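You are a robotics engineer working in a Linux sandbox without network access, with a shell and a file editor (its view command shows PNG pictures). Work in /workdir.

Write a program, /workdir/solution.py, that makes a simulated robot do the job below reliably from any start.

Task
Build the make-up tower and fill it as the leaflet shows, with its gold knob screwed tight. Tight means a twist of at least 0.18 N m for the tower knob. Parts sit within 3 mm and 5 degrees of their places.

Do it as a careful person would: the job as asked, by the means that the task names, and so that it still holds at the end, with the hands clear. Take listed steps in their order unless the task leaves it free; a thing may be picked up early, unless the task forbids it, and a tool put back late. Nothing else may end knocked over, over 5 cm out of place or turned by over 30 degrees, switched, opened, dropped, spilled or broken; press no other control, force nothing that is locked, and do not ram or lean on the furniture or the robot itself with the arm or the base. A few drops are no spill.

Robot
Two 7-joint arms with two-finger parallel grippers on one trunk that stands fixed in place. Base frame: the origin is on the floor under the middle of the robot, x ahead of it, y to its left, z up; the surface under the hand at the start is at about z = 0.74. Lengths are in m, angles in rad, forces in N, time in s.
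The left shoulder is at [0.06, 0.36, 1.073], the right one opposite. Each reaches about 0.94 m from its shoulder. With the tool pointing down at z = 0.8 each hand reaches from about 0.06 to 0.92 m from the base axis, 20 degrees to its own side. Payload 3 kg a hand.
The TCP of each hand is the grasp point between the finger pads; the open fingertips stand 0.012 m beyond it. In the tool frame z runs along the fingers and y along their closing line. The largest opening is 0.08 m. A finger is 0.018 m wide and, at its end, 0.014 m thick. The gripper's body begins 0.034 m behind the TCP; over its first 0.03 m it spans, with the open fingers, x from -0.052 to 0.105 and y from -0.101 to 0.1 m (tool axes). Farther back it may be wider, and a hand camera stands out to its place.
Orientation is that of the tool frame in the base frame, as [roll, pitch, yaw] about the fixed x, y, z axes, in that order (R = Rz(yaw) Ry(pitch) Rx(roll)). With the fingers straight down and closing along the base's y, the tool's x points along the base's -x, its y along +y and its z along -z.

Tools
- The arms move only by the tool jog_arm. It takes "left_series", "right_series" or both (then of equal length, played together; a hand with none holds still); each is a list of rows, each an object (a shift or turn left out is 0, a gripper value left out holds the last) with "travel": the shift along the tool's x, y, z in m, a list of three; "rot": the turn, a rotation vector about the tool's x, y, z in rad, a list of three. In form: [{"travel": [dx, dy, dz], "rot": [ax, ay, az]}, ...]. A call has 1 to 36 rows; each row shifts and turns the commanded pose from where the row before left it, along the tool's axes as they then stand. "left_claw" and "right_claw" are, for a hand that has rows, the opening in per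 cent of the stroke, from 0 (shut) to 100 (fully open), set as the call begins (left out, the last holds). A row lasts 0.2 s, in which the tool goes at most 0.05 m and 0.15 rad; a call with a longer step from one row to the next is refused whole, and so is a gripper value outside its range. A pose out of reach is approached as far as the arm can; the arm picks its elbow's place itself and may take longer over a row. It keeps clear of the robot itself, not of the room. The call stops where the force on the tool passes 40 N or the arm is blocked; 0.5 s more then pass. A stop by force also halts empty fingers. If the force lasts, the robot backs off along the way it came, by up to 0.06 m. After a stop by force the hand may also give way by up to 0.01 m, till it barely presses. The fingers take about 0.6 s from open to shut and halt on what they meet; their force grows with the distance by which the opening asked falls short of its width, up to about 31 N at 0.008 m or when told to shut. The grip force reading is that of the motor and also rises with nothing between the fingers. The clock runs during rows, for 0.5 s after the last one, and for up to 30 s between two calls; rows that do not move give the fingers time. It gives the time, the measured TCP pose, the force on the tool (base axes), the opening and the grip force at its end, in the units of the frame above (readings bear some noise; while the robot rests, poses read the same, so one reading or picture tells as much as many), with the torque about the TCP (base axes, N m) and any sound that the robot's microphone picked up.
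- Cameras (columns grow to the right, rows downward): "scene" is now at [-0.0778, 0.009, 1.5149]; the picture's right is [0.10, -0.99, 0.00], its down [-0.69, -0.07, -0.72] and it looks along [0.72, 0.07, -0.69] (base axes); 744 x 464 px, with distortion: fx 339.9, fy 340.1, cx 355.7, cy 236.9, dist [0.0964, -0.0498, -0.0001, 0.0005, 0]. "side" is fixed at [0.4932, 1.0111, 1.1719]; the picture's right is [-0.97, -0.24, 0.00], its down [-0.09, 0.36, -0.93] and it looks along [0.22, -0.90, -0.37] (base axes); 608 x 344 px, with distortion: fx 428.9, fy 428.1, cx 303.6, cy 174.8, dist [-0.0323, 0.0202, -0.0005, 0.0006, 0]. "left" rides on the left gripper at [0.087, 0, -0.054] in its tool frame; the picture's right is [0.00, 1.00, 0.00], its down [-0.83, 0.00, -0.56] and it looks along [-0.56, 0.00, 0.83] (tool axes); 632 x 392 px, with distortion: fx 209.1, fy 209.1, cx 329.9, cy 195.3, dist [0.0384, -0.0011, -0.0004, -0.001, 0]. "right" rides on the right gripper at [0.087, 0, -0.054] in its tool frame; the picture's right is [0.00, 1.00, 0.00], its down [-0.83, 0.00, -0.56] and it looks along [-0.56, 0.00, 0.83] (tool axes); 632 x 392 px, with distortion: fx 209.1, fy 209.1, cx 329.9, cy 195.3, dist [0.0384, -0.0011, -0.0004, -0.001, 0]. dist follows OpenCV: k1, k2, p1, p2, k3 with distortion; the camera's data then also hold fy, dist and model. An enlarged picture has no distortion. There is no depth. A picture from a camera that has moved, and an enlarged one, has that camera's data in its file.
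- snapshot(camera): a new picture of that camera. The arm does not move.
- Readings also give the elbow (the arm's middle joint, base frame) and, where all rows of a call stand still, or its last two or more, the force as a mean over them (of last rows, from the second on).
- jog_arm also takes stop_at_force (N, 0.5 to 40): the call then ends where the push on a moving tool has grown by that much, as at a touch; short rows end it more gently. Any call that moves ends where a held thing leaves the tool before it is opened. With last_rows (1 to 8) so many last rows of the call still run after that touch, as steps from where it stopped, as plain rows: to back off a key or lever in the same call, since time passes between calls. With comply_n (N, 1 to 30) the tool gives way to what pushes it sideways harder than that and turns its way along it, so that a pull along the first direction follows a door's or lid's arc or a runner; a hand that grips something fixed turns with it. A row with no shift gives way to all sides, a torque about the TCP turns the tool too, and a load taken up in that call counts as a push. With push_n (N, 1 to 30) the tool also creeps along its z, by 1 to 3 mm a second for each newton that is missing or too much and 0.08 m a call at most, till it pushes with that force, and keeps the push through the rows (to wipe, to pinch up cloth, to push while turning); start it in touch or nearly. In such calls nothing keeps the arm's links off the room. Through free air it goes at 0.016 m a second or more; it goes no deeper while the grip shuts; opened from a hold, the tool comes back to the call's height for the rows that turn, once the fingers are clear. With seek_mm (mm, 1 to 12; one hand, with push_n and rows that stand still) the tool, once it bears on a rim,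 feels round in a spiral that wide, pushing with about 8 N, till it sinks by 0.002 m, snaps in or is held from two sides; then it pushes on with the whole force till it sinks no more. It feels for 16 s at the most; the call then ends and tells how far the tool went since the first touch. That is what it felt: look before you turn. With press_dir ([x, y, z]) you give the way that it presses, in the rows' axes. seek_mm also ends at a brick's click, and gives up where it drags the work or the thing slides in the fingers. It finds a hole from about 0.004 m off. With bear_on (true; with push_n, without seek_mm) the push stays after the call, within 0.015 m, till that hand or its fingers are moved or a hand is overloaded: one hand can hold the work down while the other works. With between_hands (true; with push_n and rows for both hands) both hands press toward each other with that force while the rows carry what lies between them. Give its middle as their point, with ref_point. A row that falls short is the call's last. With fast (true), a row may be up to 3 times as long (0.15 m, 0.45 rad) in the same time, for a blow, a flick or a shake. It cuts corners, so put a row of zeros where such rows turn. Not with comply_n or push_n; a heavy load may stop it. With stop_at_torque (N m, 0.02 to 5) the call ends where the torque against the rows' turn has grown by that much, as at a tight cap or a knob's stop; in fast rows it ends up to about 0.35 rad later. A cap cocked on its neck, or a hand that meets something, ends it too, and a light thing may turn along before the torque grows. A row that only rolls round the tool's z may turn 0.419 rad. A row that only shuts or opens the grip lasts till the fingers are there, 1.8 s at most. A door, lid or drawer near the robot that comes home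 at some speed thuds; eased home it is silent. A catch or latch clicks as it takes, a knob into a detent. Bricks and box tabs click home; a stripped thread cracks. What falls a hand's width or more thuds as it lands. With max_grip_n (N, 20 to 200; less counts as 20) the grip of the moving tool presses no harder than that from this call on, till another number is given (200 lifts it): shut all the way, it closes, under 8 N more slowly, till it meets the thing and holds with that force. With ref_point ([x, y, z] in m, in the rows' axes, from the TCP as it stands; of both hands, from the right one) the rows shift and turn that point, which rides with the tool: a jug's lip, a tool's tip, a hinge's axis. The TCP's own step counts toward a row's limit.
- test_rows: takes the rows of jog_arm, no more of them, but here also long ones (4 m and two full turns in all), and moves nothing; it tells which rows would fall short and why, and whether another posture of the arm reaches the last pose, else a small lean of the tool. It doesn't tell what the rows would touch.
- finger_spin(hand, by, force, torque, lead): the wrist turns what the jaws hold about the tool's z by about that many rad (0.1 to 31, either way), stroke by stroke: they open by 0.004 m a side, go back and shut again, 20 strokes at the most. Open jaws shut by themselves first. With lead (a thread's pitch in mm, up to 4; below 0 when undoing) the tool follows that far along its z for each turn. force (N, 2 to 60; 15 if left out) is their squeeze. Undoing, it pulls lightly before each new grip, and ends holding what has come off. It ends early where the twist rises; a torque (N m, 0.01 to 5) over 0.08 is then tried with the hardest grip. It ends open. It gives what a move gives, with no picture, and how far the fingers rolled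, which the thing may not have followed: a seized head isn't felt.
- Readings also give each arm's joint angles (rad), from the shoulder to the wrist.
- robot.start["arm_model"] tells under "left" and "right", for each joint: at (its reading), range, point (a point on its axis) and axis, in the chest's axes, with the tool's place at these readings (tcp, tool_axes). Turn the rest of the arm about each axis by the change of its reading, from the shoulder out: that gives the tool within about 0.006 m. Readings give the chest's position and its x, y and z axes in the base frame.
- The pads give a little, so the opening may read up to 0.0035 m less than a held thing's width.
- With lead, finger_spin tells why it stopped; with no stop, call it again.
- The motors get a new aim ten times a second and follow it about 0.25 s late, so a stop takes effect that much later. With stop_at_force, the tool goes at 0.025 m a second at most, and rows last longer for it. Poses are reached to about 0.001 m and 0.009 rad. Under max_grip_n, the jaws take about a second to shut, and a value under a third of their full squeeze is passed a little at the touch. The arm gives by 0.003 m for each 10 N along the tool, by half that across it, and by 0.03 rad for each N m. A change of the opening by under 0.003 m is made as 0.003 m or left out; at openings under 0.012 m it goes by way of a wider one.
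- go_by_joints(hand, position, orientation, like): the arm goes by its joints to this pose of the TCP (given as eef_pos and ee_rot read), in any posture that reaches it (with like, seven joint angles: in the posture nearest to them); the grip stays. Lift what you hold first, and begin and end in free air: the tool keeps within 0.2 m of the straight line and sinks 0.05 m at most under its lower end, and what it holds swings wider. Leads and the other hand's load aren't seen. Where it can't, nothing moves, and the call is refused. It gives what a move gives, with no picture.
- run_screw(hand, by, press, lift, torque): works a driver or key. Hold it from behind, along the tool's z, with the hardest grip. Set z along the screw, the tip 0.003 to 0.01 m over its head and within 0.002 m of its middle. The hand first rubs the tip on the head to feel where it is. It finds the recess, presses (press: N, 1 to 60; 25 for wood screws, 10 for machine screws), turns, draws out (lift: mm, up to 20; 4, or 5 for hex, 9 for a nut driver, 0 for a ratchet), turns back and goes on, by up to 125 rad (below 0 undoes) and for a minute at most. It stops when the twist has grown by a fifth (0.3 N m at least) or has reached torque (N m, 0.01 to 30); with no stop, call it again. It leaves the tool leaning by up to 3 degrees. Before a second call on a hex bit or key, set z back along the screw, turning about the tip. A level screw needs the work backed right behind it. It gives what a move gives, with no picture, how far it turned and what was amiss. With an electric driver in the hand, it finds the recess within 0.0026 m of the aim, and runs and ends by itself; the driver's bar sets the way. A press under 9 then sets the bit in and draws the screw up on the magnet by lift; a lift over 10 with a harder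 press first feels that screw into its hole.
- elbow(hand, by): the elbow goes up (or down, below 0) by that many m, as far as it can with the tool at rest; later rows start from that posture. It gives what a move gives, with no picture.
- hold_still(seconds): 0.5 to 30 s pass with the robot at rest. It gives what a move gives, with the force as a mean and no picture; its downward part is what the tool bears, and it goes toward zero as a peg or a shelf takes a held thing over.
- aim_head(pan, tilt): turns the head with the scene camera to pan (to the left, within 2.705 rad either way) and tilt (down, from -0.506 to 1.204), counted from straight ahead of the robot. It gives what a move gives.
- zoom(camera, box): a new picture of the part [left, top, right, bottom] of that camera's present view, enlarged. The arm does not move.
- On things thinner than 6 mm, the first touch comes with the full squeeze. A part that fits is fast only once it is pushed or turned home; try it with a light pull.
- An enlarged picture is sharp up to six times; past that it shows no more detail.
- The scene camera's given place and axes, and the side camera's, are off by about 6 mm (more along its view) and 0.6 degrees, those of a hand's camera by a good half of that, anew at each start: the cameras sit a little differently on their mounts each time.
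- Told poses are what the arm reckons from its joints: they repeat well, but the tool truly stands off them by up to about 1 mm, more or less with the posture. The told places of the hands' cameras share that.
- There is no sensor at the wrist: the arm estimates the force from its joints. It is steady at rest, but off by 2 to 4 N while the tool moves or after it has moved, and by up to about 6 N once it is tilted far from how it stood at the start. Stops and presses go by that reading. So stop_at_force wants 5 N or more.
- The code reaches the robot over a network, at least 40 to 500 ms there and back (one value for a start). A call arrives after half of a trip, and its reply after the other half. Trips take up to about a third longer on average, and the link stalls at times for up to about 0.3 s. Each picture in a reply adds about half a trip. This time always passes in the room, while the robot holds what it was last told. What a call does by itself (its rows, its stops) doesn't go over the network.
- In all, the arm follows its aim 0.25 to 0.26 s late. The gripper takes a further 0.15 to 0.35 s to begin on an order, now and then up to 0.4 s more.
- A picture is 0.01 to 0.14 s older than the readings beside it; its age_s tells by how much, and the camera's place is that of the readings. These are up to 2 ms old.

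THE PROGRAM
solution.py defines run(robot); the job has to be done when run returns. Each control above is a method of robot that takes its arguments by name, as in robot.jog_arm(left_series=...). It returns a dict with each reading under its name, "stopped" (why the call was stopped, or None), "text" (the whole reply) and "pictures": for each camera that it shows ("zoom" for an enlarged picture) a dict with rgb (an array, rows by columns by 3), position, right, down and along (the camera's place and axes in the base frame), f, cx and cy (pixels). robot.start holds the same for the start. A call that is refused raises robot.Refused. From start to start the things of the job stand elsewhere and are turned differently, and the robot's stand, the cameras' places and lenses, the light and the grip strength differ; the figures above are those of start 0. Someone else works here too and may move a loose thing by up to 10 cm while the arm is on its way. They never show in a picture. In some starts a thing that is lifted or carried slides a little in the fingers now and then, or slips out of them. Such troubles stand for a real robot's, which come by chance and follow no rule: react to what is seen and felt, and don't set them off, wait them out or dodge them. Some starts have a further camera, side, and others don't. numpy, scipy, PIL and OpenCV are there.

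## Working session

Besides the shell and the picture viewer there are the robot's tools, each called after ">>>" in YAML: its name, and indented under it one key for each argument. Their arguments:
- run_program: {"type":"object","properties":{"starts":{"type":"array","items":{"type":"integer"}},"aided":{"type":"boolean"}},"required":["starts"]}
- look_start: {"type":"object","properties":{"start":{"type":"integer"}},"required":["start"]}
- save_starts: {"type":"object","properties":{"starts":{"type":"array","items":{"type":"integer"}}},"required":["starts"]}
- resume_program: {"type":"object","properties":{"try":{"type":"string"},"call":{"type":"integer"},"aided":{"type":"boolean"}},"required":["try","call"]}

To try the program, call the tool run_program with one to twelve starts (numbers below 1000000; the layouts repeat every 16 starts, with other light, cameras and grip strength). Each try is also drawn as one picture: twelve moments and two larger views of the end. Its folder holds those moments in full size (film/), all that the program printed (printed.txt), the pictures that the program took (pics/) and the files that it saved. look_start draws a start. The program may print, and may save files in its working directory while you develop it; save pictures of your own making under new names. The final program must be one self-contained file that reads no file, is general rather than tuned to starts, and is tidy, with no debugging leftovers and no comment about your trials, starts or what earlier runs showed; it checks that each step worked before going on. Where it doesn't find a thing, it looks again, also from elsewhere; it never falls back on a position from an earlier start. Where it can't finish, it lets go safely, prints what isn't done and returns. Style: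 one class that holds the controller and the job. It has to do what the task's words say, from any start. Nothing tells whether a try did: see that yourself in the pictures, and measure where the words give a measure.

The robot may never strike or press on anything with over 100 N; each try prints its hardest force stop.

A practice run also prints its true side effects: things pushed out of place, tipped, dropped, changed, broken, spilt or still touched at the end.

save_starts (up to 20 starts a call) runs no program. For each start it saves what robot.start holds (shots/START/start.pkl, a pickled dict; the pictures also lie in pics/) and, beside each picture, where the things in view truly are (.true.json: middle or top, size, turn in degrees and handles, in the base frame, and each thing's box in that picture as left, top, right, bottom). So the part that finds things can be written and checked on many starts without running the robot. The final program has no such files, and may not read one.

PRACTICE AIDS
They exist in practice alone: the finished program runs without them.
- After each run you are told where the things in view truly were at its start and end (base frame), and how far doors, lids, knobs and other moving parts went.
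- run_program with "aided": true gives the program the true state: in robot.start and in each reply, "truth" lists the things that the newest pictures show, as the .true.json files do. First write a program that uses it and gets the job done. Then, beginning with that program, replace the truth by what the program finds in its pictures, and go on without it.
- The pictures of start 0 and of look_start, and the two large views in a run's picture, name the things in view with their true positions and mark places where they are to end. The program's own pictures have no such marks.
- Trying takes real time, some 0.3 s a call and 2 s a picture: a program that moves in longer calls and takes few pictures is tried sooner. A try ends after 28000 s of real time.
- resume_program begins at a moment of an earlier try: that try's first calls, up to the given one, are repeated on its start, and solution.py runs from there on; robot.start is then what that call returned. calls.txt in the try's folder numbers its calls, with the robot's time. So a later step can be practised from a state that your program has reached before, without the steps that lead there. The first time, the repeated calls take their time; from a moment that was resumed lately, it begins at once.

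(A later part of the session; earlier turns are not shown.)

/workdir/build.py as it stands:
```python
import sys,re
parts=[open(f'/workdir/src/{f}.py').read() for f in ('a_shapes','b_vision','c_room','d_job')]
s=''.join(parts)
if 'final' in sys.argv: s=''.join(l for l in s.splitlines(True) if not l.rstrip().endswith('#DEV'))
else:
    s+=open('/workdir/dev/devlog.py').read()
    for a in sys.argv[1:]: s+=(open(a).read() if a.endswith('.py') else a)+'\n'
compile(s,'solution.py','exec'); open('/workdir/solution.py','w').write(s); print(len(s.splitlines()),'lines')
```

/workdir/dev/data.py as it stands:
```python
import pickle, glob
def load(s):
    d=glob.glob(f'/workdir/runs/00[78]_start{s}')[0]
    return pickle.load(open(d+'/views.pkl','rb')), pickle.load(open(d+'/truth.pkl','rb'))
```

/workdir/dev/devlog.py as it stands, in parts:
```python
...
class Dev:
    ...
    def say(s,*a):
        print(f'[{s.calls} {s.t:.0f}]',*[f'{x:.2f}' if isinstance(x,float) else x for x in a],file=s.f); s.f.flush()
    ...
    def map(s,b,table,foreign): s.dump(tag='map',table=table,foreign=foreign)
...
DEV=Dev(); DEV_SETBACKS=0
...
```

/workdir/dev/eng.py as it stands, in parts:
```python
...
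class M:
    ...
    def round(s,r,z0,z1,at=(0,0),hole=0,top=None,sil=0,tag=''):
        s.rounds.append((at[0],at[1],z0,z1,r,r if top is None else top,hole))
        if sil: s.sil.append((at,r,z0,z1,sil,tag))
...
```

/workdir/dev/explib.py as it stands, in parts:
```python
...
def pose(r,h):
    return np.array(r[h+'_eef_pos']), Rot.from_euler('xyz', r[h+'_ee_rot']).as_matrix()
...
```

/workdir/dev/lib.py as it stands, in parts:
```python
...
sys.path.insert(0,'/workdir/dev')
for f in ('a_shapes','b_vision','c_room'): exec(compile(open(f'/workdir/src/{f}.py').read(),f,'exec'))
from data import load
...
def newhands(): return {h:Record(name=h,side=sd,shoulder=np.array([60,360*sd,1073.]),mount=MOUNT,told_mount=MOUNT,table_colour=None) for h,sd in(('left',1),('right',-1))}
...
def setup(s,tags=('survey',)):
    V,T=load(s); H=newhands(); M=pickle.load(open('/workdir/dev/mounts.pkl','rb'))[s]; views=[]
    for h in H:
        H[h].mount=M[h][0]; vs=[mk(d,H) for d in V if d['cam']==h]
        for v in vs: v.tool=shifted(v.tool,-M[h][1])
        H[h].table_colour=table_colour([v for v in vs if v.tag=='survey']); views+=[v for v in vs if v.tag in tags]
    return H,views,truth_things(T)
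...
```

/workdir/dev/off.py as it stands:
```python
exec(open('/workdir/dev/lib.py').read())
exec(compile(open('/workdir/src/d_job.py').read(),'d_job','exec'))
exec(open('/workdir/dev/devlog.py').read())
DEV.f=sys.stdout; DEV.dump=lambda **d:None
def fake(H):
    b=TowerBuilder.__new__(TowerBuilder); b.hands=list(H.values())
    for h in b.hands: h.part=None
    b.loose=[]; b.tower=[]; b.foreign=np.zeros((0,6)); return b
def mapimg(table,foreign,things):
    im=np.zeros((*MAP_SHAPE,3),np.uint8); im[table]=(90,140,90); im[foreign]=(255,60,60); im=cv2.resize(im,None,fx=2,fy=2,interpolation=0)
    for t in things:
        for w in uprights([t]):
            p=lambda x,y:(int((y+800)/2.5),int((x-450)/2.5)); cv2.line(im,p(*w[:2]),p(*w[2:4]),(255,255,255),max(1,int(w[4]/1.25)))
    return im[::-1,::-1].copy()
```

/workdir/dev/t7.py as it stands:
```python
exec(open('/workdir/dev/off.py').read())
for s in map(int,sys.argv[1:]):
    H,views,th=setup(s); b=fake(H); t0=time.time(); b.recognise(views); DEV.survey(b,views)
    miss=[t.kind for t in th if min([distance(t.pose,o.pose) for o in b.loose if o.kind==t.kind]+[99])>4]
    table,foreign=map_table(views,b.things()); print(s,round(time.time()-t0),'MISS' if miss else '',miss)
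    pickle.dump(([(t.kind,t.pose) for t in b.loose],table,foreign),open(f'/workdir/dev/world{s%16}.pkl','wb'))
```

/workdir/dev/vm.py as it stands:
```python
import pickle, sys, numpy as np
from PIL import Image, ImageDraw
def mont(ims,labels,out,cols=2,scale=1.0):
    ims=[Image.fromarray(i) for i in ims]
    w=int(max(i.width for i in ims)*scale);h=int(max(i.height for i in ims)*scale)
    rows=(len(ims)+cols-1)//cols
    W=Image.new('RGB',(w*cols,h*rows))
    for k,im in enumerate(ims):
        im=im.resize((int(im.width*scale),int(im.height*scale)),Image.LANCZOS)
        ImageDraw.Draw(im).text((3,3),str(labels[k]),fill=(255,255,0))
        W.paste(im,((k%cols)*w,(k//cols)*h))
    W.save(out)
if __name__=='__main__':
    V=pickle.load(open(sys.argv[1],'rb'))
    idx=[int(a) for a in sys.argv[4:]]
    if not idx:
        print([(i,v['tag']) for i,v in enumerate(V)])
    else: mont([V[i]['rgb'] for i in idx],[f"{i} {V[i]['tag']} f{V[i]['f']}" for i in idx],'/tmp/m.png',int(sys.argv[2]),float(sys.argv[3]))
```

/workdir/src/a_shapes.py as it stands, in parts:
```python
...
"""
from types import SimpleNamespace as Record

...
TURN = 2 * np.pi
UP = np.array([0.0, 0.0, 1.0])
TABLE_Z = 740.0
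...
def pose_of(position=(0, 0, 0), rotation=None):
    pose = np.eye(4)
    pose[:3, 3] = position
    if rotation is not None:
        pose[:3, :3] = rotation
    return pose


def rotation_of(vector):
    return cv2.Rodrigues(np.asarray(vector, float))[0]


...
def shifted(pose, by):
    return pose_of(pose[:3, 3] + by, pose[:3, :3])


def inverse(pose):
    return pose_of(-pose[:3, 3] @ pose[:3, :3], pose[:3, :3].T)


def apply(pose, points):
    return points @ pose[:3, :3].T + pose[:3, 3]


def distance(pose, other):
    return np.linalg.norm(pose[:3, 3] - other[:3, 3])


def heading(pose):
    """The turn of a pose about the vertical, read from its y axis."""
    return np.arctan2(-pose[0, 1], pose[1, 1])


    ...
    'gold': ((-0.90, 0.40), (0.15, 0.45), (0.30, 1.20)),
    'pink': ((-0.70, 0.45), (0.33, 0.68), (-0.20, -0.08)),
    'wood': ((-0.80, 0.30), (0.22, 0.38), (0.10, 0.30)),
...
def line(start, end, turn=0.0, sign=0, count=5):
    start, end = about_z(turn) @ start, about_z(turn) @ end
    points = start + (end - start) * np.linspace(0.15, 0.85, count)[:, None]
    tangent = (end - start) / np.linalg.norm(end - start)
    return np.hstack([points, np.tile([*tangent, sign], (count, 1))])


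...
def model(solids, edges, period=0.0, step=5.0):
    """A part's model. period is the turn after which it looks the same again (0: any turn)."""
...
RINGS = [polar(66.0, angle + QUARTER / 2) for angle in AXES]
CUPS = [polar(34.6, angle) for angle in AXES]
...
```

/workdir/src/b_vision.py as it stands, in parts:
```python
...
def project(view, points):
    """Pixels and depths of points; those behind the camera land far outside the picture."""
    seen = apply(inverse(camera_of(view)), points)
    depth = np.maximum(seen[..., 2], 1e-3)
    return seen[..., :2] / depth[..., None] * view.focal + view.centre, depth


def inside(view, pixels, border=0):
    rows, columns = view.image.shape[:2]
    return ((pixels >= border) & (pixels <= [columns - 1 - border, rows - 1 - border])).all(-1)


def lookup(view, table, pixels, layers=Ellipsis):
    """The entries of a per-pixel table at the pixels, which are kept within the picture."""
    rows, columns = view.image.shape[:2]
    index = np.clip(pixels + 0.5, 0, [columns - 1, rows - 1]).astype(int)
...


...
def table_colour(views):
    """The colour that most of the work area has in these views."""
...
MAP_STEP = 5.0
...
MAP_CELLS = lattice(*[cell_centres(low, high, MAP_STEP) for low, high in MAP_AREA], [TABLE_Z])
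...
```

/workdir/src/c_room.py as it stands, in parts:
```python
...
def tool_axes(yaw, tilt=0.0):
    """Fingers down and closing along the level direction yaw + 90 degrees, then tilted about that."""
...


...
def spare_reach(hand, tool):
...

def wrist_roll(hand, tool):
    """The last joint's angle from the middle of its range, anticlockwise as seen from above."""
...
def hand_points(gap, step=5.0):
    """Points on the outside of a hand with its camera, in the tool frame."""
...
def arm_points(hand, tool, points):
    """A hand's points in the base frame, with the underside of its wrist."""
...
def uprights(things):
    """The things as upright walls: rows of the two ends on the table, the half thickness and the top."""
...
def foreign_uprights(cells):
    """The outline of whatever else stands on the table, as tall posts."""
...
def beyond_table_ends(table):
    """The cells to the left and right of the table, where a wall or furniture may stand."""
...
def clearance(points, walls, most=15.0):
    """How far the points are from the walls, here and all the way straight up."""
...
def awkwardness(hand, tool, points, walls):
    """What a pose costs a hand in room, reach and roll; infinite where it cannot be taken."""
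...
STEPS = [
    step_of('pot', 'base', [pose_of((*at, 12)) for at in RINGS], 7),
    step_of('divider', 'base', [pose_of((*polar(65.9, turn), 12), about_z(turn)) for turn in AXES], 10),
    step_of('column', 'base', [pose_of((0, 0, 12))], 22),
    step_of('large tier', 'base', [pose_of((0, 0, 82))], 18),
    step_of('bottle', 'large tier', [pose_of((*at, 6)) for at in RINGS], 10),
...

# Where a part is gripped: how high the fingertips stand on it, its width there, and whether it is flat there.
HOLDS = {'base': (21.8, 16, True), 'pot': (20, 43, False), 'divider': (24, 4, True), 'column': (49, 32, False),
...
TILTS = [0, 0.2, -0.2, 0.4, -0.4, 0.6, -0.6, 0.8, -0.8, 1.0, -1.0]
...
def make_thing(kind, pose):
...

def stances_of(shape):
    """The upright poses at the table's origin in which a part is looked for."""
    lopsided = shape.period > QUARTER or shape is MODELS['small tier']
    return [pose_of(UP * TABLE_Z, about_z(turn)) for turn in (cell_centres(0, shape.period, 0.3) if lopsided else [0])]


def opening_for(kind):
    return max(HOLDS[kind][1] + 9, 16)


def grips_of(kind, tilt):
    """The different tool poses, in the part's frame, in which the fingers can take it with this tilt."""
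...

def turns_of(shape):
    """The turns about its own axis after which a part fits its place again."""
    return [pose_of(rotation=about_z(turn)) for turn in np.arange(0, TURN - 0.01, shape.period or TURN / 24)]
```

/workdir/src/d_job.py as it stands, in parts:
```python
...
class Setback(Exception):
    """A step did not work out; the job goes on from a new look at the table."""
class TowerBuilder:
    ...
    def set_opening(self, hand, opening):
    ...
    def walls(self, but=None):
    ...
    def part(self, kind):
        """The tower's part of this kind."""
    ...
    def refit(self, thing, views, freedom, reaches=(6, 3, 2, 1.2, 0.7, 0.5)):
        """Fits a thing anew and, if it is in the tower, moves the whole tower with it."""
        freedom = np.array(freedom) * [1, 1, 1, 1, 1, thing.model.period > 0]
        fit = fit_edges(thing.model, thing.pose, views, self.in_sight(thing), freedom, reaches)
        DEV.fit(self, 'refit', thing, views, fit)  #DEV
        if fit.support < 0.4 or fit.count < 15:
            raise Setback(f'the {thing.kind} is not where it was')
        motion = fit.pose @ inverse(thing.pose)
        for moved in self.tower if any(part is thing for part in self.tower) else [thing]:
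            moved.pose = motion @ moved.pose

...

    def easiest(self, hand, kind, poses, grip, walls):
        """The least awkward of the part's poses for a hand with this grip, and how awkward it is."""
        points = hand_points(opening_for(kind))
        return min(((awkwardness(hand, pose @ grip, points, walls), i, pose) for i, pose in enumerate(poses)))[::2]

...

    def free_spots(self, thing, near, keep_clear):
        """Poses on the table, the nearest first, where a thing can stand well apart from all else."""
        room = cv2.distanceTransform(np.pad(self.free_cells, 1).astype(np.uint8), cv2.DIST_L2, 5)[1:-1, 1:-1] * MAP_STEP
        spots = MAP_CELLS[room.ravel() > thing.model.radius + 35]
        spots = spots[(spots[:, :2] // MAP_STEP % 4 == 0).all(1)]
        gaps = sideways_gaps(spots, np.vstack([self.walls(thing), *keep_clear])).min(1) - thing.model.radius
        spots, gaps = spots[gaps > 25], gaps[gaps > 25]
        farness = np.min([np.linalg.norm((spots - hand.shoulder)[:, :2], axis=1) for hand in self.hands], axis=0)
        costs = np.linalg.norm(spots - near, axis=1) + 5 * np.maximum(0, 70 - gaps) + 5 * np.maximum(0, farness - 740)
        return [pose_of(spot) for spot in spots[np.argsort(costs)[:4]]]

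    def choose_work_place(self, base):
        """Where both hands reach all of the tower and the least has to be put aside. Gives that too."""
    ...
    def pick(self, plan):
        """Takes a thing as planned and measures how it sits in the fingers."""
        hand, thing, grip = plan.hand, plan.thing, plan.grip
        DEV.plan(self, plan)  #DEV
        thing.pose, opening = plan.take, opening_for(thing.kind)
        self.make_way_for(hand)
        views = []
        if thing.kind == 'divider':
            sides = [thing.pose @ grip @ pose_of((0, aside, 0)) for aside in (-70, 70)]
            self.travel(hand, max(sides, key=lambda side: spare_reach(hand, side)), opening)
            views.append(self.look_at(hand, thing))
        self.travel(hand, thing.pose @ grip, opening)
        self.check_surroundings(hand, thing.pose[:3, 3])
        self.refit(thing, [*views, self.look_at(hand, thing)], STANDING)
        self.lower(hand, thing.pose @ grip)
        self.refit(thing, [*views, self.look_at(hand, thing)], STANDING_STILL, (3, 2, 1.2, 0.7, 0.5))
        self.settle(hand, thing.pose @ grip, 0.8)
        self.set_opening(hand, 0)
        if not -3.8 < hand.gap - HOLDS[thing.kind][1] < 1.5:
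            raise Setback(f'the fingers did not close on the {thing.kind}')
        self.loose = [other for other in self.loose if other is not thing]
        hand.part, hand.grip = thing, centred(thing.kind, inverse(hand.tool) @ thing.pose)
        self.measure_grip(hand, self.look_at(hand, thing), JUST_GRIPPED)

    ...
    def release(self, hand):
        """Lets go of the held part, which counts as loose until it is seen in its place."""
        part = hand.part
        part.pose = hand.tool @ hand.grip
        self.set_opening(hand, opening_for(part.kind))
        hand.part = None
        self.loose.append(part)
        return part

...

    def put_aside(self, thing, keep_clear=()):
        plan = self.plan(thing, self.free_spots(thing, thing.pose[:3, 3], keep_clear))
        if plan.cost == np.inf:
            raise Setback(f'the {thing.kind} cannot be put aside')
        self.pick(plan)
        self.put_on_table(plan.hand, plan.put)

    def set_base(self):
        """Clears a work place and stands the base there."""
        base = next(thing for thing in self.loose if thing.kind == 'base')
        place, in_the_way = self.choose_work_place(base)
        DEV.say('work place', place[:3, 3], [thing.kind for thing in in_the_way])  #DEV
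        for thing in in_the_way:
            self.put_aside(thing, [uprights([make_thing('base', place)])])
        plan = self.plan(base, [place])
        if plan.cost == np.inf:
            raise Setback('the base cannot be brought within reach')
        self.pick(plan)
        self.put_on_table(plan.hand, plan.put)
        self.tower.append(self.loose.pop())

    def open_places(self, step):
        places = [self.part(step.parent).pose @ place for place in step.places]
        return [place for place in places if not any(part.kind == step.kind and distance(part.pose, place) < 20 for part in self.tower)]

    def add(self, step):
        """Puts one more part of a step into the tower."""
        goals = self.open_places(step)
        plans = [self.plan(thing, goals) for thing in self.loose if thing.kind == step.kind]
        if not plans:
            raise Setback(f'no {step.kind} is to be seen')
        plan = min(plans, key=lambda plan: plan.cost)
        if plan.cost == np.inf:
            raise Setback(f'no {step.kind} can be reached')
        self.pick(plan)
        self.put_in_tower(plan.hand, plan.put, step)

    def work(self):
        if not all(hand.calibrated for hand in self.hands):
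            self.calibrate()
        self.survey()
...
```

View /tmp/m.png

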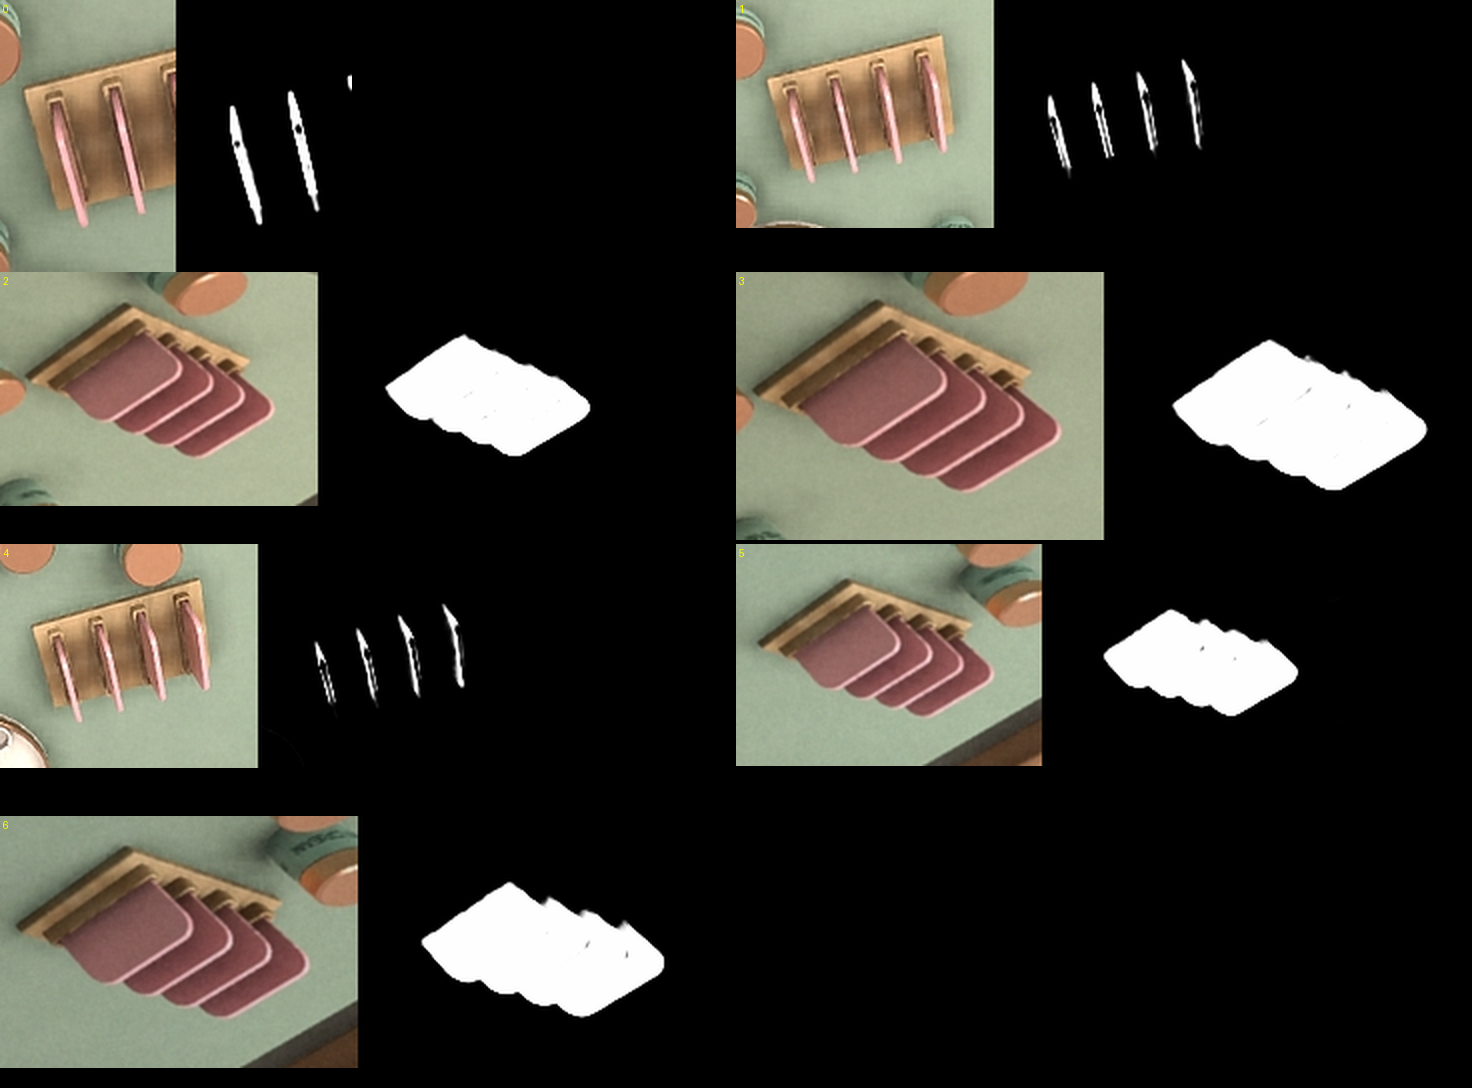

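```bash
cd /workdir; cat >> dev/lib.py <<'E'
E
cat > dev/sub.py <<'E'
def sub(p,a,b,n=1):
    s=open(p).read(); assert a in s,(p,a); open(p,'w').write(s.replace(a,b,n))
def cut(p,a,b,new):
    s=open(p).read(); i=s.index(a); j=s.index(b,i) if b else len(s); open(p,'w').write(s[:i]+new+s[j:])
A,B,C,D=[f'/workdir/src/{f}.py' for f in ('a_shapes','b_vision','c_room','d_job')]
E
python - <<'E'
exec(open('/workdir/dev/off.py').read())
for s in (25,28,16,20,31,27):
    H,views,th=setup(s); dv=[t for t in th if t.kind=='divider']; out=[]
    for v in views:
        if v.hand.name!='left': continue
        P=project(v,np.vstack([apply(t.pose,line((-20,0,45.4),(20,0,45.4))[:,:3]) for t in dv]))[0]; P=P[inside(v,P)]
        if len(P): out.append(lookup(v,v.image,P))
    c=np.vstack(out); r,g,b=np.log((c+6)/(H['left'].table_colour+6)).T
    print(s,np.median(c,0),H['left'].table_colour.round(),[np.percentile(f,[10,50,90]).round(2) for f in ((r+g+b)/3,r-g,g-b)])
E
```

```text
25 [247.348 193.57  189.851] [144. 155. 130.] [array([0.35, 0.36, 0.4 ]), array([0.27, 0.28, 0.35]), array([-0.17, -0.15, -0.13])]
28 [239.827 198.741 193.809] [151. 164. 138.] [array([0.3 , 0.32, 0.35]), array([0.24, 0.26, 0.28]), array([-0.14, -0.14, -0.13])]
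16 [232.909 180.614 170.884] [133. 148. 119.] [array([0.33, 0.37, 0.4 ]), array([0.34, 0.36, 0.38]), array([-0.18, -0.17, -0.15])]
20 [238.242 182.972 176.736] [141. 160. 132.] [array([0.27, 0.3 , 0.37]), array([0.36, 0.37, 0.39]), array([-0.17, -0.15, -0.13])]
31 [216.228 167.627 170.868] [128. 141. 122.] [array([0.29, 0.33, 0.41]), array([0.3 , 0.34, 0.36]), array([-0.17, -0.15, -0.14])]
27 [218.283 166.24  161.989] [129. 144. 120.] [array([0.23, 0.32, 0.37]), array([0.32, 0.37, 0.41]), array([-0.15, -0.14, -0.1 ])]
```

```bash
cd /workdir; sed -i "s/'pink': ((-0.70, 0.45), (0.33, 0.68)/'pink': ((-0.70, 0.45), (0.25, 0.68)/" src/a_shapes.py
python dev/t7.py 25 28 | sed -E 's/.*(\(?rac.*) col.* missing/\1/' | cut -c1-200
cat > dev/t8.py <<'E'
exec(open('/workdir/dev/off.py').read())
class Dry(TowerBuilder):
    def pick(b,p):
        tilt=np.arccos(np.clip(-p.grip[2,2],-1,1)); b.out.append(f"{p.thing.kind[:3]}{p.hand.name[0].upper()}{p.cost:.1f}"+(f"/{tilt:.1f}" if tilt>.01 else ''))
        b.loose=[t for t in b.loose if t is not p.thing]; b.held=p.thing
    def put_on_table(b,hand,goal): b.held.pose=goal; b.loose.append(b.held); b.out[-1]+=str(goal[:2,3].round())
    def put_in_tower(b,hand,goal,step): b.held.pose=shifted(goal,-UP*11*(step.kind=='knob')); b.tower.append(b.held)
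DEV.say=lambda *a:None
for s in map(int,sys.argv[1:]):
    th,table,foreign=pickle.load(open(f'/workdir/dev/world{s}.pkl','rb')); b=fake(newhands()); b.__class__=Dry; b.out=[]
    b.loose=[make_thing(*t) for t in th]; b.free_cells=table&~foreign; b.foreign=foreign_uprights(foreign|beyond_table_ends(table)); t0=time.time()
    try:
        b.set_base()
        for step in STEPS:
            while b.open_places(step): b.add(step)
    except Setback as e: b.out.append(f'!!! {e}')
    print(s,round(time.time()-t0),' '.join(b.out),flush=True)
E
(python dev/t8.py 0 1 2 3 4 5 6 7 > /tmp/a.txt 2>&1 &  python dev/t8.py 8 9 10 11 12 13 14 15 > /tmp/b.txt 2>&1; wait); cat /tmp/a.txt /tmp/b.txt
```

```text
rac66/89 (34/66) div[0.76 0.56 0.75 0.8 ] {}
25 26  []
rac81/90 (79/83) div[0.72 0.46 0.49 0.59] {}
28 27  []
0 6 potL0.0[622. 322.] lipR0.0[762. -98.] basL0.1[638.  62.] potL2.3 potL2.3 potL2.3 potL7.3/0.4 divL5.5 divL5.6 divL5.8 divL3.2 colR0.5 larL1.7/0.2 botR0.6 botR1.2 botR1.3 botR2.7 smaR9.6/0.8 knoR0.1 lipR0.1 lipR0.1 lipR2.3/0.2 lipR7.7/0.4
1 6 potL0.0[602. 182.] basR0.5[668. -18.] potL2.3 potL2.3 potL2.3 potL3.9/0.2 divL5.6 divL5.6 divL5.9 divL4.0 colR0.4 larL1.1 botR0.6 botR0.6 botR1.2 botR1.3 smaR0.9 knoR0.1 lipR0.1 lipR0.2 lipR2.3/0.2 lipR4.7/0.2
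2 6 potR0.1[ 602. -178.] basL0.3[672.  32.] potR2.3 potL2.3 potL2.3 potL2.6 divL5.6 divL5.6 divL5.8 divL3.2 colR0.6 larL1.7/0.2 botR0.6 botR1.2 botR1.3 botR2.5 smaR7.2/0.6 knoR0.1 lipR0.1 lipR0.1 lipR2.3/0.2 lipR4.6/0.2
3 4 potL0.0[702. 162.] botR0.0[ 582. -238.] basR0.9[672.  -8.] potR2.3 potL2.3 potL2.3 potL3.5 divL5.6 divL5.6 divL5.9 divL4.0 colR0.5 larL2.3/0.2 botR0.6 botR1.0 botR1.2 botR1.3 smaR1.0 knoR1.7/0.2 lipR0.1 lipR0.2 lipR0.5 lipR0.5
4 4 basL0.0[642.  52.] potL2.3 potL2.3 potL2.3 potL2.3 divL5.5 divL5.6 divL5.8 divL3.2 colR7.0/0.6 larL1.3 botR0.6 botR1.2 botR1.3 botR1.6 smaR1.4 knoR4.5/0.2 lipR0.1 lipR0.1 lipR0.5 lipR4.6/0.4
5 5 basR0.0[642.  -2.] potL2.3 potL2.3 potL6.8/0.4 potL7.0/0.4 divL5.6 divL5.6 divL5.9 divL3.3 colR0.5 larL1.0 botR2.2/0.2 botR2.3/0.2 botR5.9/0.6 !!! no bottle is to be seen
6 5 potR1.6/0.2[ 622. -198.] lipL0.0[602. 362.] basL1.4[642.  52.] potL2.3 potL2.3 potL2.3 potR3.7 divL5.6 divL5.7 divL5.9 divL3.3 colR8.8/0.6 larL1.7 botR0.6 botR1.2 botR1.3 botR1.6 smaR7.6/0.6 knoR0.1 lipR0.1 lipR0.1 lipL0.5 lipR3.1/0.2
7 5 colL0.0[ 602. -158.] basL0.0[638.  92.] potL2.3 potL2.3 potL2.3 potL2.3 divL5.6 divL5.6 divL5.8 divL3.2 colR0.5 larL8.7/0.8 botR0.6 botR1.2 botR1.3 botR5.0/0.2 smaR6.2/0.4 knoR1.1 lipR0.1 lipR0.1 lipR0.6 lipR2.6/0.2
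8 4 potL0.0[602. 202.] potR0.1[ 782. -198.] basR4.5/0.4[668.  12.] potL2.3 potL2.3 potL2.3 potR2.3 divL5.6 divL5.6 divL5.8 divL3.3 colR0.5 larL1.7/0.2 botR0.6 botR1.2 botR1.3 botR1.5 !!! no small tier can be reached
9 5 basL2.9/0.2[672.   8.] potL2.3 potL2.3 potL2.3 potL3.8 divL5.5 divL5.6 divL5.8 divL3.4 colR0.5 larL1.4 botR0.6 botR1.2 botR1.3 botR2.2 smaR1.2 knoR0.1 lipR0.1 lipR0.2 lipR0.5 lipR7.3/0.6
10 5 potL0.0[602. 482.] botR0.0[ 762. -258.] basR1.6[642. -22.] potL2.3 potL2.3 potL2.3 potL2.4 divL5.6 divL5.6 divL5.9 divL3.3 colR0.4 larL1.8/0.2 botR0.6 botR0.6 botR1.4 botR1.6/0.2 smaR7.0/0.6 knoR0.1 lipR0.1 lipR0.2 lipR0.5 lipR0.5
11 5 botR0.0[ 662. -198.] basR3.4/0.4[662.  22.] potL2.3 potL2.3 potL2.3 potL3.9/0.2 divL5.6 divL5.6 divL5.8 divL3.3 colR5.2/0.4 larL2.1/0.2 botR0.6 botR1.2 botR1.3 botR1.5 smaR3.7/0.2 knoR3.4/0.4 lipR0.1 lipR0.1 lipR0.5 lipR2.7/0.2
12 5 lipL0.0[722. 182.] botR0.0[ 622. -338.] basL4.1/0.4[642. -48.] potL2.3 potL2.3 potR2.3 potL3.3 divL5.5 divL5.5 divL5.9 divL3.5 colR0.5 larL1.4 botR0.6 botR0.6 botR1.2 botR2.5/0.2 !!! no small tier can be reached
13 4 potR0.0[ 602. -358.] basL3.0/0.2[638.  58.] potR2.3 potL2.3 potL2.3 potL2.3 divL5.6 divL5.7 divL5.9 divL3.3 colR0.6 larL0.1 botR0.6 botR1.2 botR1.3 botR6.2/0.2 smaR1.7 knoR7.5/0.6 lipR0.1 lipR0.1 lipR0.5 lipR1.0
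14 8 basL1.2[722.  -2.] potL2.3 potL2.3 potR3.2 potL3.3 divL5.7 divL5.9 divL7.6 divL6.4/0.2 colR2.2 larL6.3/0.6 botR0.6 botR1.3 botR1.9 botR6.9/0.2 smaR6.1/0.4 knoR2.9/0.2 lipR0.2 lipR0.5 lipR1.2 lipL2.6/0.2
15 6 colR0.0[ 602. -158.] basL2.3/0.2[682.  12.] potL2.3 potL2.3 potL2.3 potL6.8/0.4 divL5.7 divL5.7 divL6.0 divL4.0 colR0.4 larL1.7/0.2 botR0.6 botR1.2 botR1.3 botR10.0/0.8 smaR6.8/0.4 knoR3.3/0.4 lipR0.1 lipR0.1 lipR0.5 lipR2.3/0.2
```

```bash
cd /workdir; python - <<'E'
exec(open('/workdir/dev/off.py').read())
for s in (8,12):
    th,table,foreign=pickle.load(open(f'/workdir/dev/world{s}.pkl','rb')); b=fake(newhands()); b.loose=[make_thing(*t) for t in th]; b.foreign=foreign_uprights(foreign|beyond_table_ends(table))
    t=[t for t in b.loose if t.kind=='small tier'][0]; h=b.hands[1]; print(t.pose[:3,3],[(o.kind,(o.pose-t.pose)[:2,3].round()) for o in b.loose if 0<distance(o.pose,t.pose)<170])
    W=b.walls(t); P=hand_points(39)
    for tilt in TILTS[1:]:
        R=[]
        for g in grips_of('small tier',tilt):
            for turn in turns_of(t.model):
                T=t.pose@turn@g; sp=min(spare_reach(h,T),spare_reach(h,shifted(T,UP*max(30,900-T[2,3]))))
                if sp>0: R.append((round(heading(T),2),round(sp),round(wrist_roll(h,T),1),round(clearance(arm_points(h,T,P),W),1),round(clearance(arm_points(h,T,P),b.foreign),1)))
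        print(tilt,[tuple(map(float,r)) for r in sorted(R)])
E
```

```text
[ 942.354 -297.478  739.823] [('knob', array([-98.,  19.]))]
0.2 []
-0.2 []
0.4 []
-0.4 []
0.6 []
-0.6 []
0.8 [(-0.45, 0.0, -1.7, -10.8, -6.4), (-0.19, 6.0, -1.3, -12.6, 15.0), (0.07, 7.0, -0.8, -11.1, 15.0), (0.33, 6.0, -0.2, 5.3, 15.0), (0.59, 0.0, 0.2, 15.0, 15.0)]
-0.8 [(-3.07, 7.0, 2.4, 10.6, 15.0), (-2.81, 6.0, 2.9, 4.4, 15.0), (-2.55, 0.0, -3.0, 11.3, 15.0), (2.69, 0.0, 1.4, -6.4, -6.4), (2.95, 6.0, 1.8, 13.5, 15.0)]
1.0 [(-0.45, 5.0, -2.0, -10.8, 0.5), (-0.19, 7.0, -1.6, -13.2, 15.0), (0.07, 3.0, -0.8, -11.1, 15.0), (0.33, 6.0, 0.0, 5.3, 15.0), (0.59, 5.0, 0.4, 9.0, 15.0)]
-1.0 [(-3.07, 3.0, 2.3, 1.5, 15.0), (-2.81, 6.0, -3.1, -3.1, 15.0), (-2.55, 5.0, -2.7, 9.0, 15.0), (2.69, 5.0, 1.1, 0.5, 0.5), (2.95, 7.0, 1.5, 1.5, 15.0)]
[ 903.336 -234.722  739.216] [('lipstick', array([-81.,  14.])), ('knob', array([-105.,  -99.]))]
0.2 []
-0.2 []
0.4 [(-0.22, 7.0, -1.2, -6.3, 15.0), (0.04, 10.0, -0.9, -7.3, 15.0), (0.3, 10.0, -0.6, -2.3, 15.0), (0.57, 5.0, -0.3, 2.8, 15.0)]
-0.4 [(-3.1, 10.0, 2.2, -2.1, 15.0), (-2.84, 10.0, 2.6, -5.7, 15.0), (-2.58, 5.0, 2.9, 0.3, 15.0), (2.92, 7.0, 1.9, -0.8, 15.0)]
0.6 [(-0.48, 16.0, -1.7, -5.0, 15.0), (-0.22, 25.0, -1.3, -6.3, 15.0), (0.04, 29.0, -1.0, -6.8, 15.0), (0.3, 29.0, -0.5, -2.3, 15.0), (0.57, 24.0, -0.2, -5.5, 15.0), (0.83, 13.0, 0.2, -8.4, 15.0)]
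-0.6 [(-3.1, 29.0, 2.2, -7.0, 15.0), (-2.84, 29.0, 2.6, -7.2, 15.0), (-2.58, 24.0, 3.0, -5.5, 15.0), (-2.31, 13.0, -3.0, -8.4, 15.0), (2.66, 16.0, 1.5, -9.6, 15.0), (2.92, 25.0, 1.8, -8.1, 15.0)]
0.8 [(-0.74, 8.0, -2.1, -5.8, 15.0), (-0.48, 26.0, -1.9, -5.0, 15.0), (-0.22, 35.0, -1.5, -6.3, 15.0), (0.04, 37.0, -1.0, -7.6, 15.0), (0.3, 37.0, -0.4, -7.6, 15.0), (0.57, 34.0, 0.0, -7.2, 15.0), (0.83, 23.0, 0.4, -6.9, 15.0), (1.09, 3.0, 0.6, -4.7, 15.0)]
-0.8 [(-3.1, 37.0, 2.1, -7.2, 15.0), (-2.84, 37.0, 2.7, -7.6, 15.0), (-2.58, 34.0, -3.1, -7.2, 15.0), (-2.31, 23.0, -2.8, -6.9, 15.0), (-2.05, 3.0, -2.5, -4.7, 15.0), (2.4, 8.0, 1.0, -9.1, 15.0), (2.66, 26.0, 1.3, -8.3, 15.0), (2.92, 35.0, 1.6, -8.7, 15.0)]
1.0 [(-0.74, 11.0, -2.3, -5.4, 15.0), (-0.48, 31.0, -2.1, -5.8, 15.0), (-0.22, 37.0, -1.8, -6.3, 15.0), (0.04, 34.0, -1.2, -7.8, 15.0), (0.3, 34.0, -0.2, -8.3, 15.0), (0.57, 37.0, 0.3, -6.1, 15.0), (0.83, 28.0, 0.6, -7.7, 15.0), (1.09, 6.0, 0.8, -5.3, 15.0)]
-1.0 [(-3.1, 34.0, 1.9, -7.8, 15.0), (-2.84, 34.0, 2.9, -8.3, 15.0), (-2.58, 37.0, -2.8, -5.7, 15.0), (-2.31, 28.0, -2.5, -7.7, 15.0), (-2.05, 6.0, -2.4, -5.3, 15.0), (2.4, 11.0, 0.8, -9.1, 15.0), (2.66, 31.0, 1.0, -8.8, 15.0), (2.92, 37.0, 1.3, -8.0, 15.0)]
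```

```bash
cd /workdir; python - <<'E'
exec(open('dev/sub.py').read())
cut(C,"# Where a part is gripped","TILTS =",'''
def hold_of(tips, width, flat=False, at=(0, 0)):
    """Where a part is gripped: how high the fingertips stand on it, and the width, shape and place of what they close on."""
    return Record(tips=tips, width=width, flat=flat, at=at, opening=max(width + 9, 16))


HOLDS = {'base': hold_of(21.8, 16, flat=True), 'pot': hold_of(20, 43), 'divider': hold_of(24, 4, flat=True),
         'column': hold_of(49, 32), 'large tier': hold_of(65, 16, flat=True), 'bottle': hold_of(38.5, 16),
         'small tier': hold_of(16.8, 30), 'knob': hold_of(3, 30), 'lipstick': hold_of(47.5, 20)}
# Holds off the middle, by which a part that stands too far away is fetched nearer.
FETCHING_HOLDS = {'small tier': hold_of(6.5, 26, at=CUPS[0]), 'large tier': hold_of(7.5, 33.4, at=RINGS[0])}
''')
cut(C,"def opening_for","def turns_of",'''def grips_of(shape, hold, tilt):
    """The different tool poses, in the part's frame, in which the fingers can close on a hold with this tilt."""
    height = hold.tips + 12 * np.cos(tilt) + 9 * abs(np.sin(tilt))
    span = 0.1 if hold.flat or not shape.period else TURN if any(hold.at) else shape.period
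    grips = [pose_of((*hold.at, height), tool_axes(yaw, tilt)) for yaw in np.arange(0, span - 0.01, TURN / 24)]
    inner = [solid for solid in shape.solids if not (solid.round and solid.hole > 50)]
    walls, points = uprights([Record(model=Record(solids=inner), pose=np.eye(4))]), hand_points(hold.opening)
    return [grip for grip in grips if clearance(apply(grip, points), walls) > 0.3]


def centred(hold, grip):
    """A part's pose in the tool frame once the fingers have closed on it and lined it up."""
    at = np.array([*hold.at, inverse(grip)[2, 3]])
    closing = grip[1, :3]
    lined_up = np.round(closing) if hold.flat else closing * [1, 1, 0]
    rotation = grip[:3, :3] @ rotation_of(np.cross(lined_up, closing))
    return pose_of(apply(grip, at) * [1, 0, 1] - rotation @ at, rotation)


''')
cut(D,"    def easiest","    def free_spots",'''    def plan(self, thing, goals, fetching=False, ignored=()):
        """The hand, the grip and the poses in which a thing is best taken and put at one of the goals."""
        turns = turns_of(thing.model)
        walls = np.vstack([uprights([other for other in self.things(thing) if not among(other, ignored)]), self.foreign])
        takes, puts = [thing.pose @ turn for turn in turns], [goal @ turn for goal in goals for turn in turns]
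        holds = [(HOLDS[thing.kind], 0)] + [(hold, 6) for kind, hold in FETCHING_HOLDS.items() if fetching and kind == thing.kind]
        best = Record(cost=np.inf)
        for (hold, surcharge), tilt in product(holds, TILTS if fetching or thing.kind != 'knob' else [0]):
            points = hand_points(hold.opening)
            for grip, hand in product(grips_of(thing.model, hold, tilt), self.hands):
                cost, chosen = surcharge + 8 * abs(tilt), []
                for poses in (takes, puts):
                    if poses and cost < best.cost:
                        costs = [awkwardness(hand, pose @ grip, points, walls) for pose in poses]
                        cost, chosen = cost + min(costs), chosen + [poses[np.argmin(costs)]]
                if puts and cost < best.cost:
                    best = Record(cost=cost, thing=thing, hand=hand, hold=hold, grip=grip, take=chosen[0], put=chosen[1])
        return best

    def in_the_way_of(self, thing, goals):
        """The loose parts that keep the hands from taking a thing to one of the goals."""
        movable = [other for other in self.loose if other is not thing and other.kind not in ('rack', 'divider')]
        movable.sort(key=lambda other: min(distance(other.pose, pose) for pose in [thing.pose, *goals]))
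        for count in range(1, 5):
            plan = self.plan(thing, goals, ignored=movable[:count])
            if plan.cost < np.inf:
                points = [arm_points(plan.hand, pose @ plan.grip, hand_points(plan.hold.opening)) for pose in (plan.take, plan.put)]
                return [other for other in movable[:count] if clearance(np.vstack(points), uprights([other])) < 2.5]
        return []

    def table_room(self):
        """For each cell of the map, how far it is from the table's edge and from foreign things."""
        cells = np.pad(self.free_cells, 1).astype(np.uint8)
        return cv2.distanceTransform(cells, cv2.DIST_L2, 5)[1:-1, 1:-1].ravel() * MAP_STEP

''')
sub(D,'''        room = cv2.distanceTransform(np.pad(self.free_cells, 1).astype(np.uint8), cv2.DIST_L2, 5)[1:-1, 1:-1] * MAP_STEP
        spots = MAP_CELLS[room.ravel() > thing.model.radius + 35]''','''        spots = MAP_CELLS[self.table_room() > thing.model.radius + 45]''')
sub(D,'''        room = cv2.distanceTransform(np.pad(self.free_cells, 1).astype(np.uint8), cv2.DIST_L2, 5)[1:-1, 1:-1] * MAP_STEP
        spots = MAP_CELLS[room.ravel() > base.model.radius - 5]''','''        spots = MAP_CELLS[self.table_room() > base.model.radius + 10]''')
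sub(D,"def free_spots(self, thing, near, keep_clear):","def free_spots(self, thing, keep_clear=()):")
sub(D,"np.linalg.norm(spots - near, axis=1)","np.linalg.norm(spots - thing.pose[:3, 3], axis=1)")
sub(D,"thing.pose, opening = plan.take, opening_for(thing.kind)","thing.pose, hand.hold, opening = plan.take, plan.hold, plan.hold.opening")
sub(D,"HOLDS[thing.kind][1] < 1.5","plan.hold.width < 1.5")
sub(D,"centred(thing.kind, inverse","centred(plan.hold, inverse")
sub(D,"self.set_opening(hand, opening_for(part.kind))","self.set_opening(hand, hand.hold.opening)")
sub(D,"any(part is thing for part in self.tower)","among(thing, self.tower)")
sub(C,"def stances_of","def among(thing, things):\n    return any(other is thing for other in things)\n\n\ndef stances_of")
sub(A,"from types import","from itertools import product\nfrom types import")
cut(D,"    def put_aside","    def open_places",'''    def put_aside(self, thing, keep_clear=()):
        """Stands a thing on a free spot within easy reach. Tells whether there was a way to."""
        plan = self.plan(thing, self.free_spots(thing, keep_clear), fetching=True)
        if plan.cost < np.inf:
            self.pick(plan)
            self.put_on_table(plan.hand, plan.put)
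        return plan.cost < np.inf

    def prepare(self, things, goals):
        """A plan that takes one of the things to one of the goals; first moves what makes that impossible."""
        for _ in range(4):
            plan = min((self.plan(thing, goals) for thing in things), key=lambda plan: plan.cost)
            if plan.cost < np.inf:
                return plan
            keep_clear = [np.array([[*pose[:2, 3], *pose[:2, 3], 130, TABLE_Z] for pose in (things[0].pose, *goals)])]
            if not any(self.put_aside(thing, keep_clear) for thing in [*self.in_the_way_of(things[0], goals), things[0]]):
                if not any(self.put_aside(thing, keep_clear) for thing in self.in_the_way_of(things[0], self.free_spots(things[0]))):
                    break
        raise Setback(f'there is no way to take the {things[0].kind} to its place')

    def set_base(self):
        """Clears a work place and stands the base there."""
        base = self.loose_of('base')[0]
        place, in_the_way = self.choose_work_place(base)
        DEV.say('work place', place[:3, 3], [thing.kind for thing in in_the_way])  #DEV
        for thing in in_the_way:
            if not self.put_aside(thing, [uprights([make_thing('base', place)])]):
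                raise Setback(f'the {thing.kind} cannot be put aside')
        plan = self.prepare([base], [place])
        self.pick(plan)
        self.put_on_table(plan.hand, plan.put)
        self.tower.append(self.loose.pop())

    def loose_of(self, kind):
        things = [thing for thing in self.loose if thing.kind == kind]
        if not things:
            raise Setback(f'no {kind} is to be seen')
        return things

''')
cut(D,"        goals = self.open_places(step)\n","        self.pick(plan)\n        self.put_in_tower","        plan = self.prepare(self.loose_of(step.kind), self.open_places(step))\n")
E
(python dev/t8.py 0 1 2 3 4 5 6 7 > /tmp/a.txt 2>&1 &  python dev/t8.py 8 9 10 11 12 13 14 15 > /tmp/b.txt 2>&1; wait); cat /tmp/a.txt /tmp/b.txt | sed -E 's/ (pot|div|bot|lip)[LR][0-5]\.[0-9]( |$)/ /g; s/ (pot|div|bot|lip)[LR][0-5]\.[0-9]( |$)/ /g'; python build.py
```

```text
0 7 potL0.0[622. 322.] lipR0.0[762. -98.] basL0.1[652.  58.] potL7.3/0.4 divL3.2 colR0.5 larL1.7/0.2 botR3.3 smaR9.6/0.8 knoR0.1 lipR2.3/0.2 lipR7.7/0.4
1 6 potL0.0[622. 182.] basR0.5[668. -18.] potL3.9/0.2 divL4.0 colR0.4 larL1.1 botR1.3 smaR0.9 knoR0.1 lipR2.3/0.2 lipR4.7/0.2
2 7 potR0.1[ 602. -178.] basL0.3[672.  32.] potL2.6 divL3.2 colR0.6 larL1.7/0.2 botR2.5 smaR7.2/0.6 knoR0.1 lipR2.3/0.2 lipR4.6/0.2
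3 5 potL0.0[702. 162.] botR0.0[ 602. -238.] basR0.9[672.  -8.] potL3.5 divL4.0 colR0.5 larL2.3/0.2 botR1.3 smaR1.0 knoR2.1 lipR0.5
4 5 basL0.0[658.  32.] potL2.3 divL3.2 colR7.0/0.6 larL1.3 botR1.6 smaR1.4 lipR0.1[ 782. -338.] lipR0.0[ 702. -378.] knoR0.1 lipR4.6/0.4
5 4 basR0.0[658.  -2.] potL6.8/0.4 potL7.4/0.4 divL3.3 colR0.4 larL1.0 botR2.2/0.2 botR2.4/0.2 botR5.9/0.6 !!! no bottle is to be seen
6 7 potL1.6/0.2[662. 202.] lipL0.0[622. 362.] basL1.4[658.  32.] potL2.4 divL3.3 colR8.8/0.6 larL1.7 botR1.8 smaR7.6/0.6 knoR0.1 lipR3.1/0.2
7 6 colL0.0[ 602. -158.] basL0.0[652.  92.] potL2.3 divL3.2 colR0.5 larL8.7/0.8 botR5.8/0.2 smaR6.2/0.4 knoR1.1 lipR2.6/0.2
8 6 potL0.0[622. 162.] potR0.1[ 782. -198.] basR4.5/0.4[668.  12.] potR2.3 divL3.3 colR0.5 larL1.7/0.2 botR1.5 smaR11.3/0.4[ 662. -418.] smaR0.9 knoR2.2 lipR3.7/0.2
9 5 basL2.9/0.2[672.   8.] potL3.8 divL3.4 colR0.5 larL1.4 botR2.2 smaR1.2 knoR0.1 lipR7.3/0.6
10 6 potL0.0[622. 502.] botR0.0[ 762. -258.] basR1.6[682. -32.] potL4.2/0.2 divL6.4 divL5.0/0.2 colR0.4 larL1.8/0.2 botR1.6/0.2 smaR7.0/0.6 knoR0.1 lipR0.5
11 6 botR0.0[ 662. -198.] basR3.4/0.4[662.  22.] potL3.9/0.2 divL3.3 colR5.2/0.4 larL2.1/0.2 botR1.5 smaR3.7/0.2 lipR0.0[ 762. -518.] knoR0.1 lipR2.7/0.2
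12 7 potL0.5[702. 202.] lipL0.0[662. 322.] basL4.1/0.4[672.   8.] potL3.0 divL3.4 colR0.5 larL1.4 botR1.6/0.2 botR5.2/0.2 lipR0.9[ 702. -198.] smaR6.2/0.4 lipR0.0[ 602. -398.] knoR0.1 lipR0.5
13 5 potR0.0[ 622. -378.] basL3.0/0.2[652.  38.] potL2.3 divL3.3 colR0.6 larL0.1 botR6.2/0.2 smaR1.7 knoR7.4/0.6[ 742. -378.] knoR0.1 lipR1.0
14 9 basL1.2[722.  -2.] potL3.3 divL7.6 divL6.4/0.2 colR2.2 larL6.3/0.6 botR6.9/0.2 smaR6.1/0.4 knoR2.9/0.2[ 662. -458.] knoR0.1 lipL2.6/0.2
15 7 colR0.0[ 602. -158.] basL2.3/0.2[682.  12.] potL6.8/0.4 divL6.0 colR0.4 larL1.7/0.2 botR10.0/0.8 smaR6.8/0.4 lipR0.0[ 742. -478.] knoR0.6 lipR2.3/0.2
1528 lines
```

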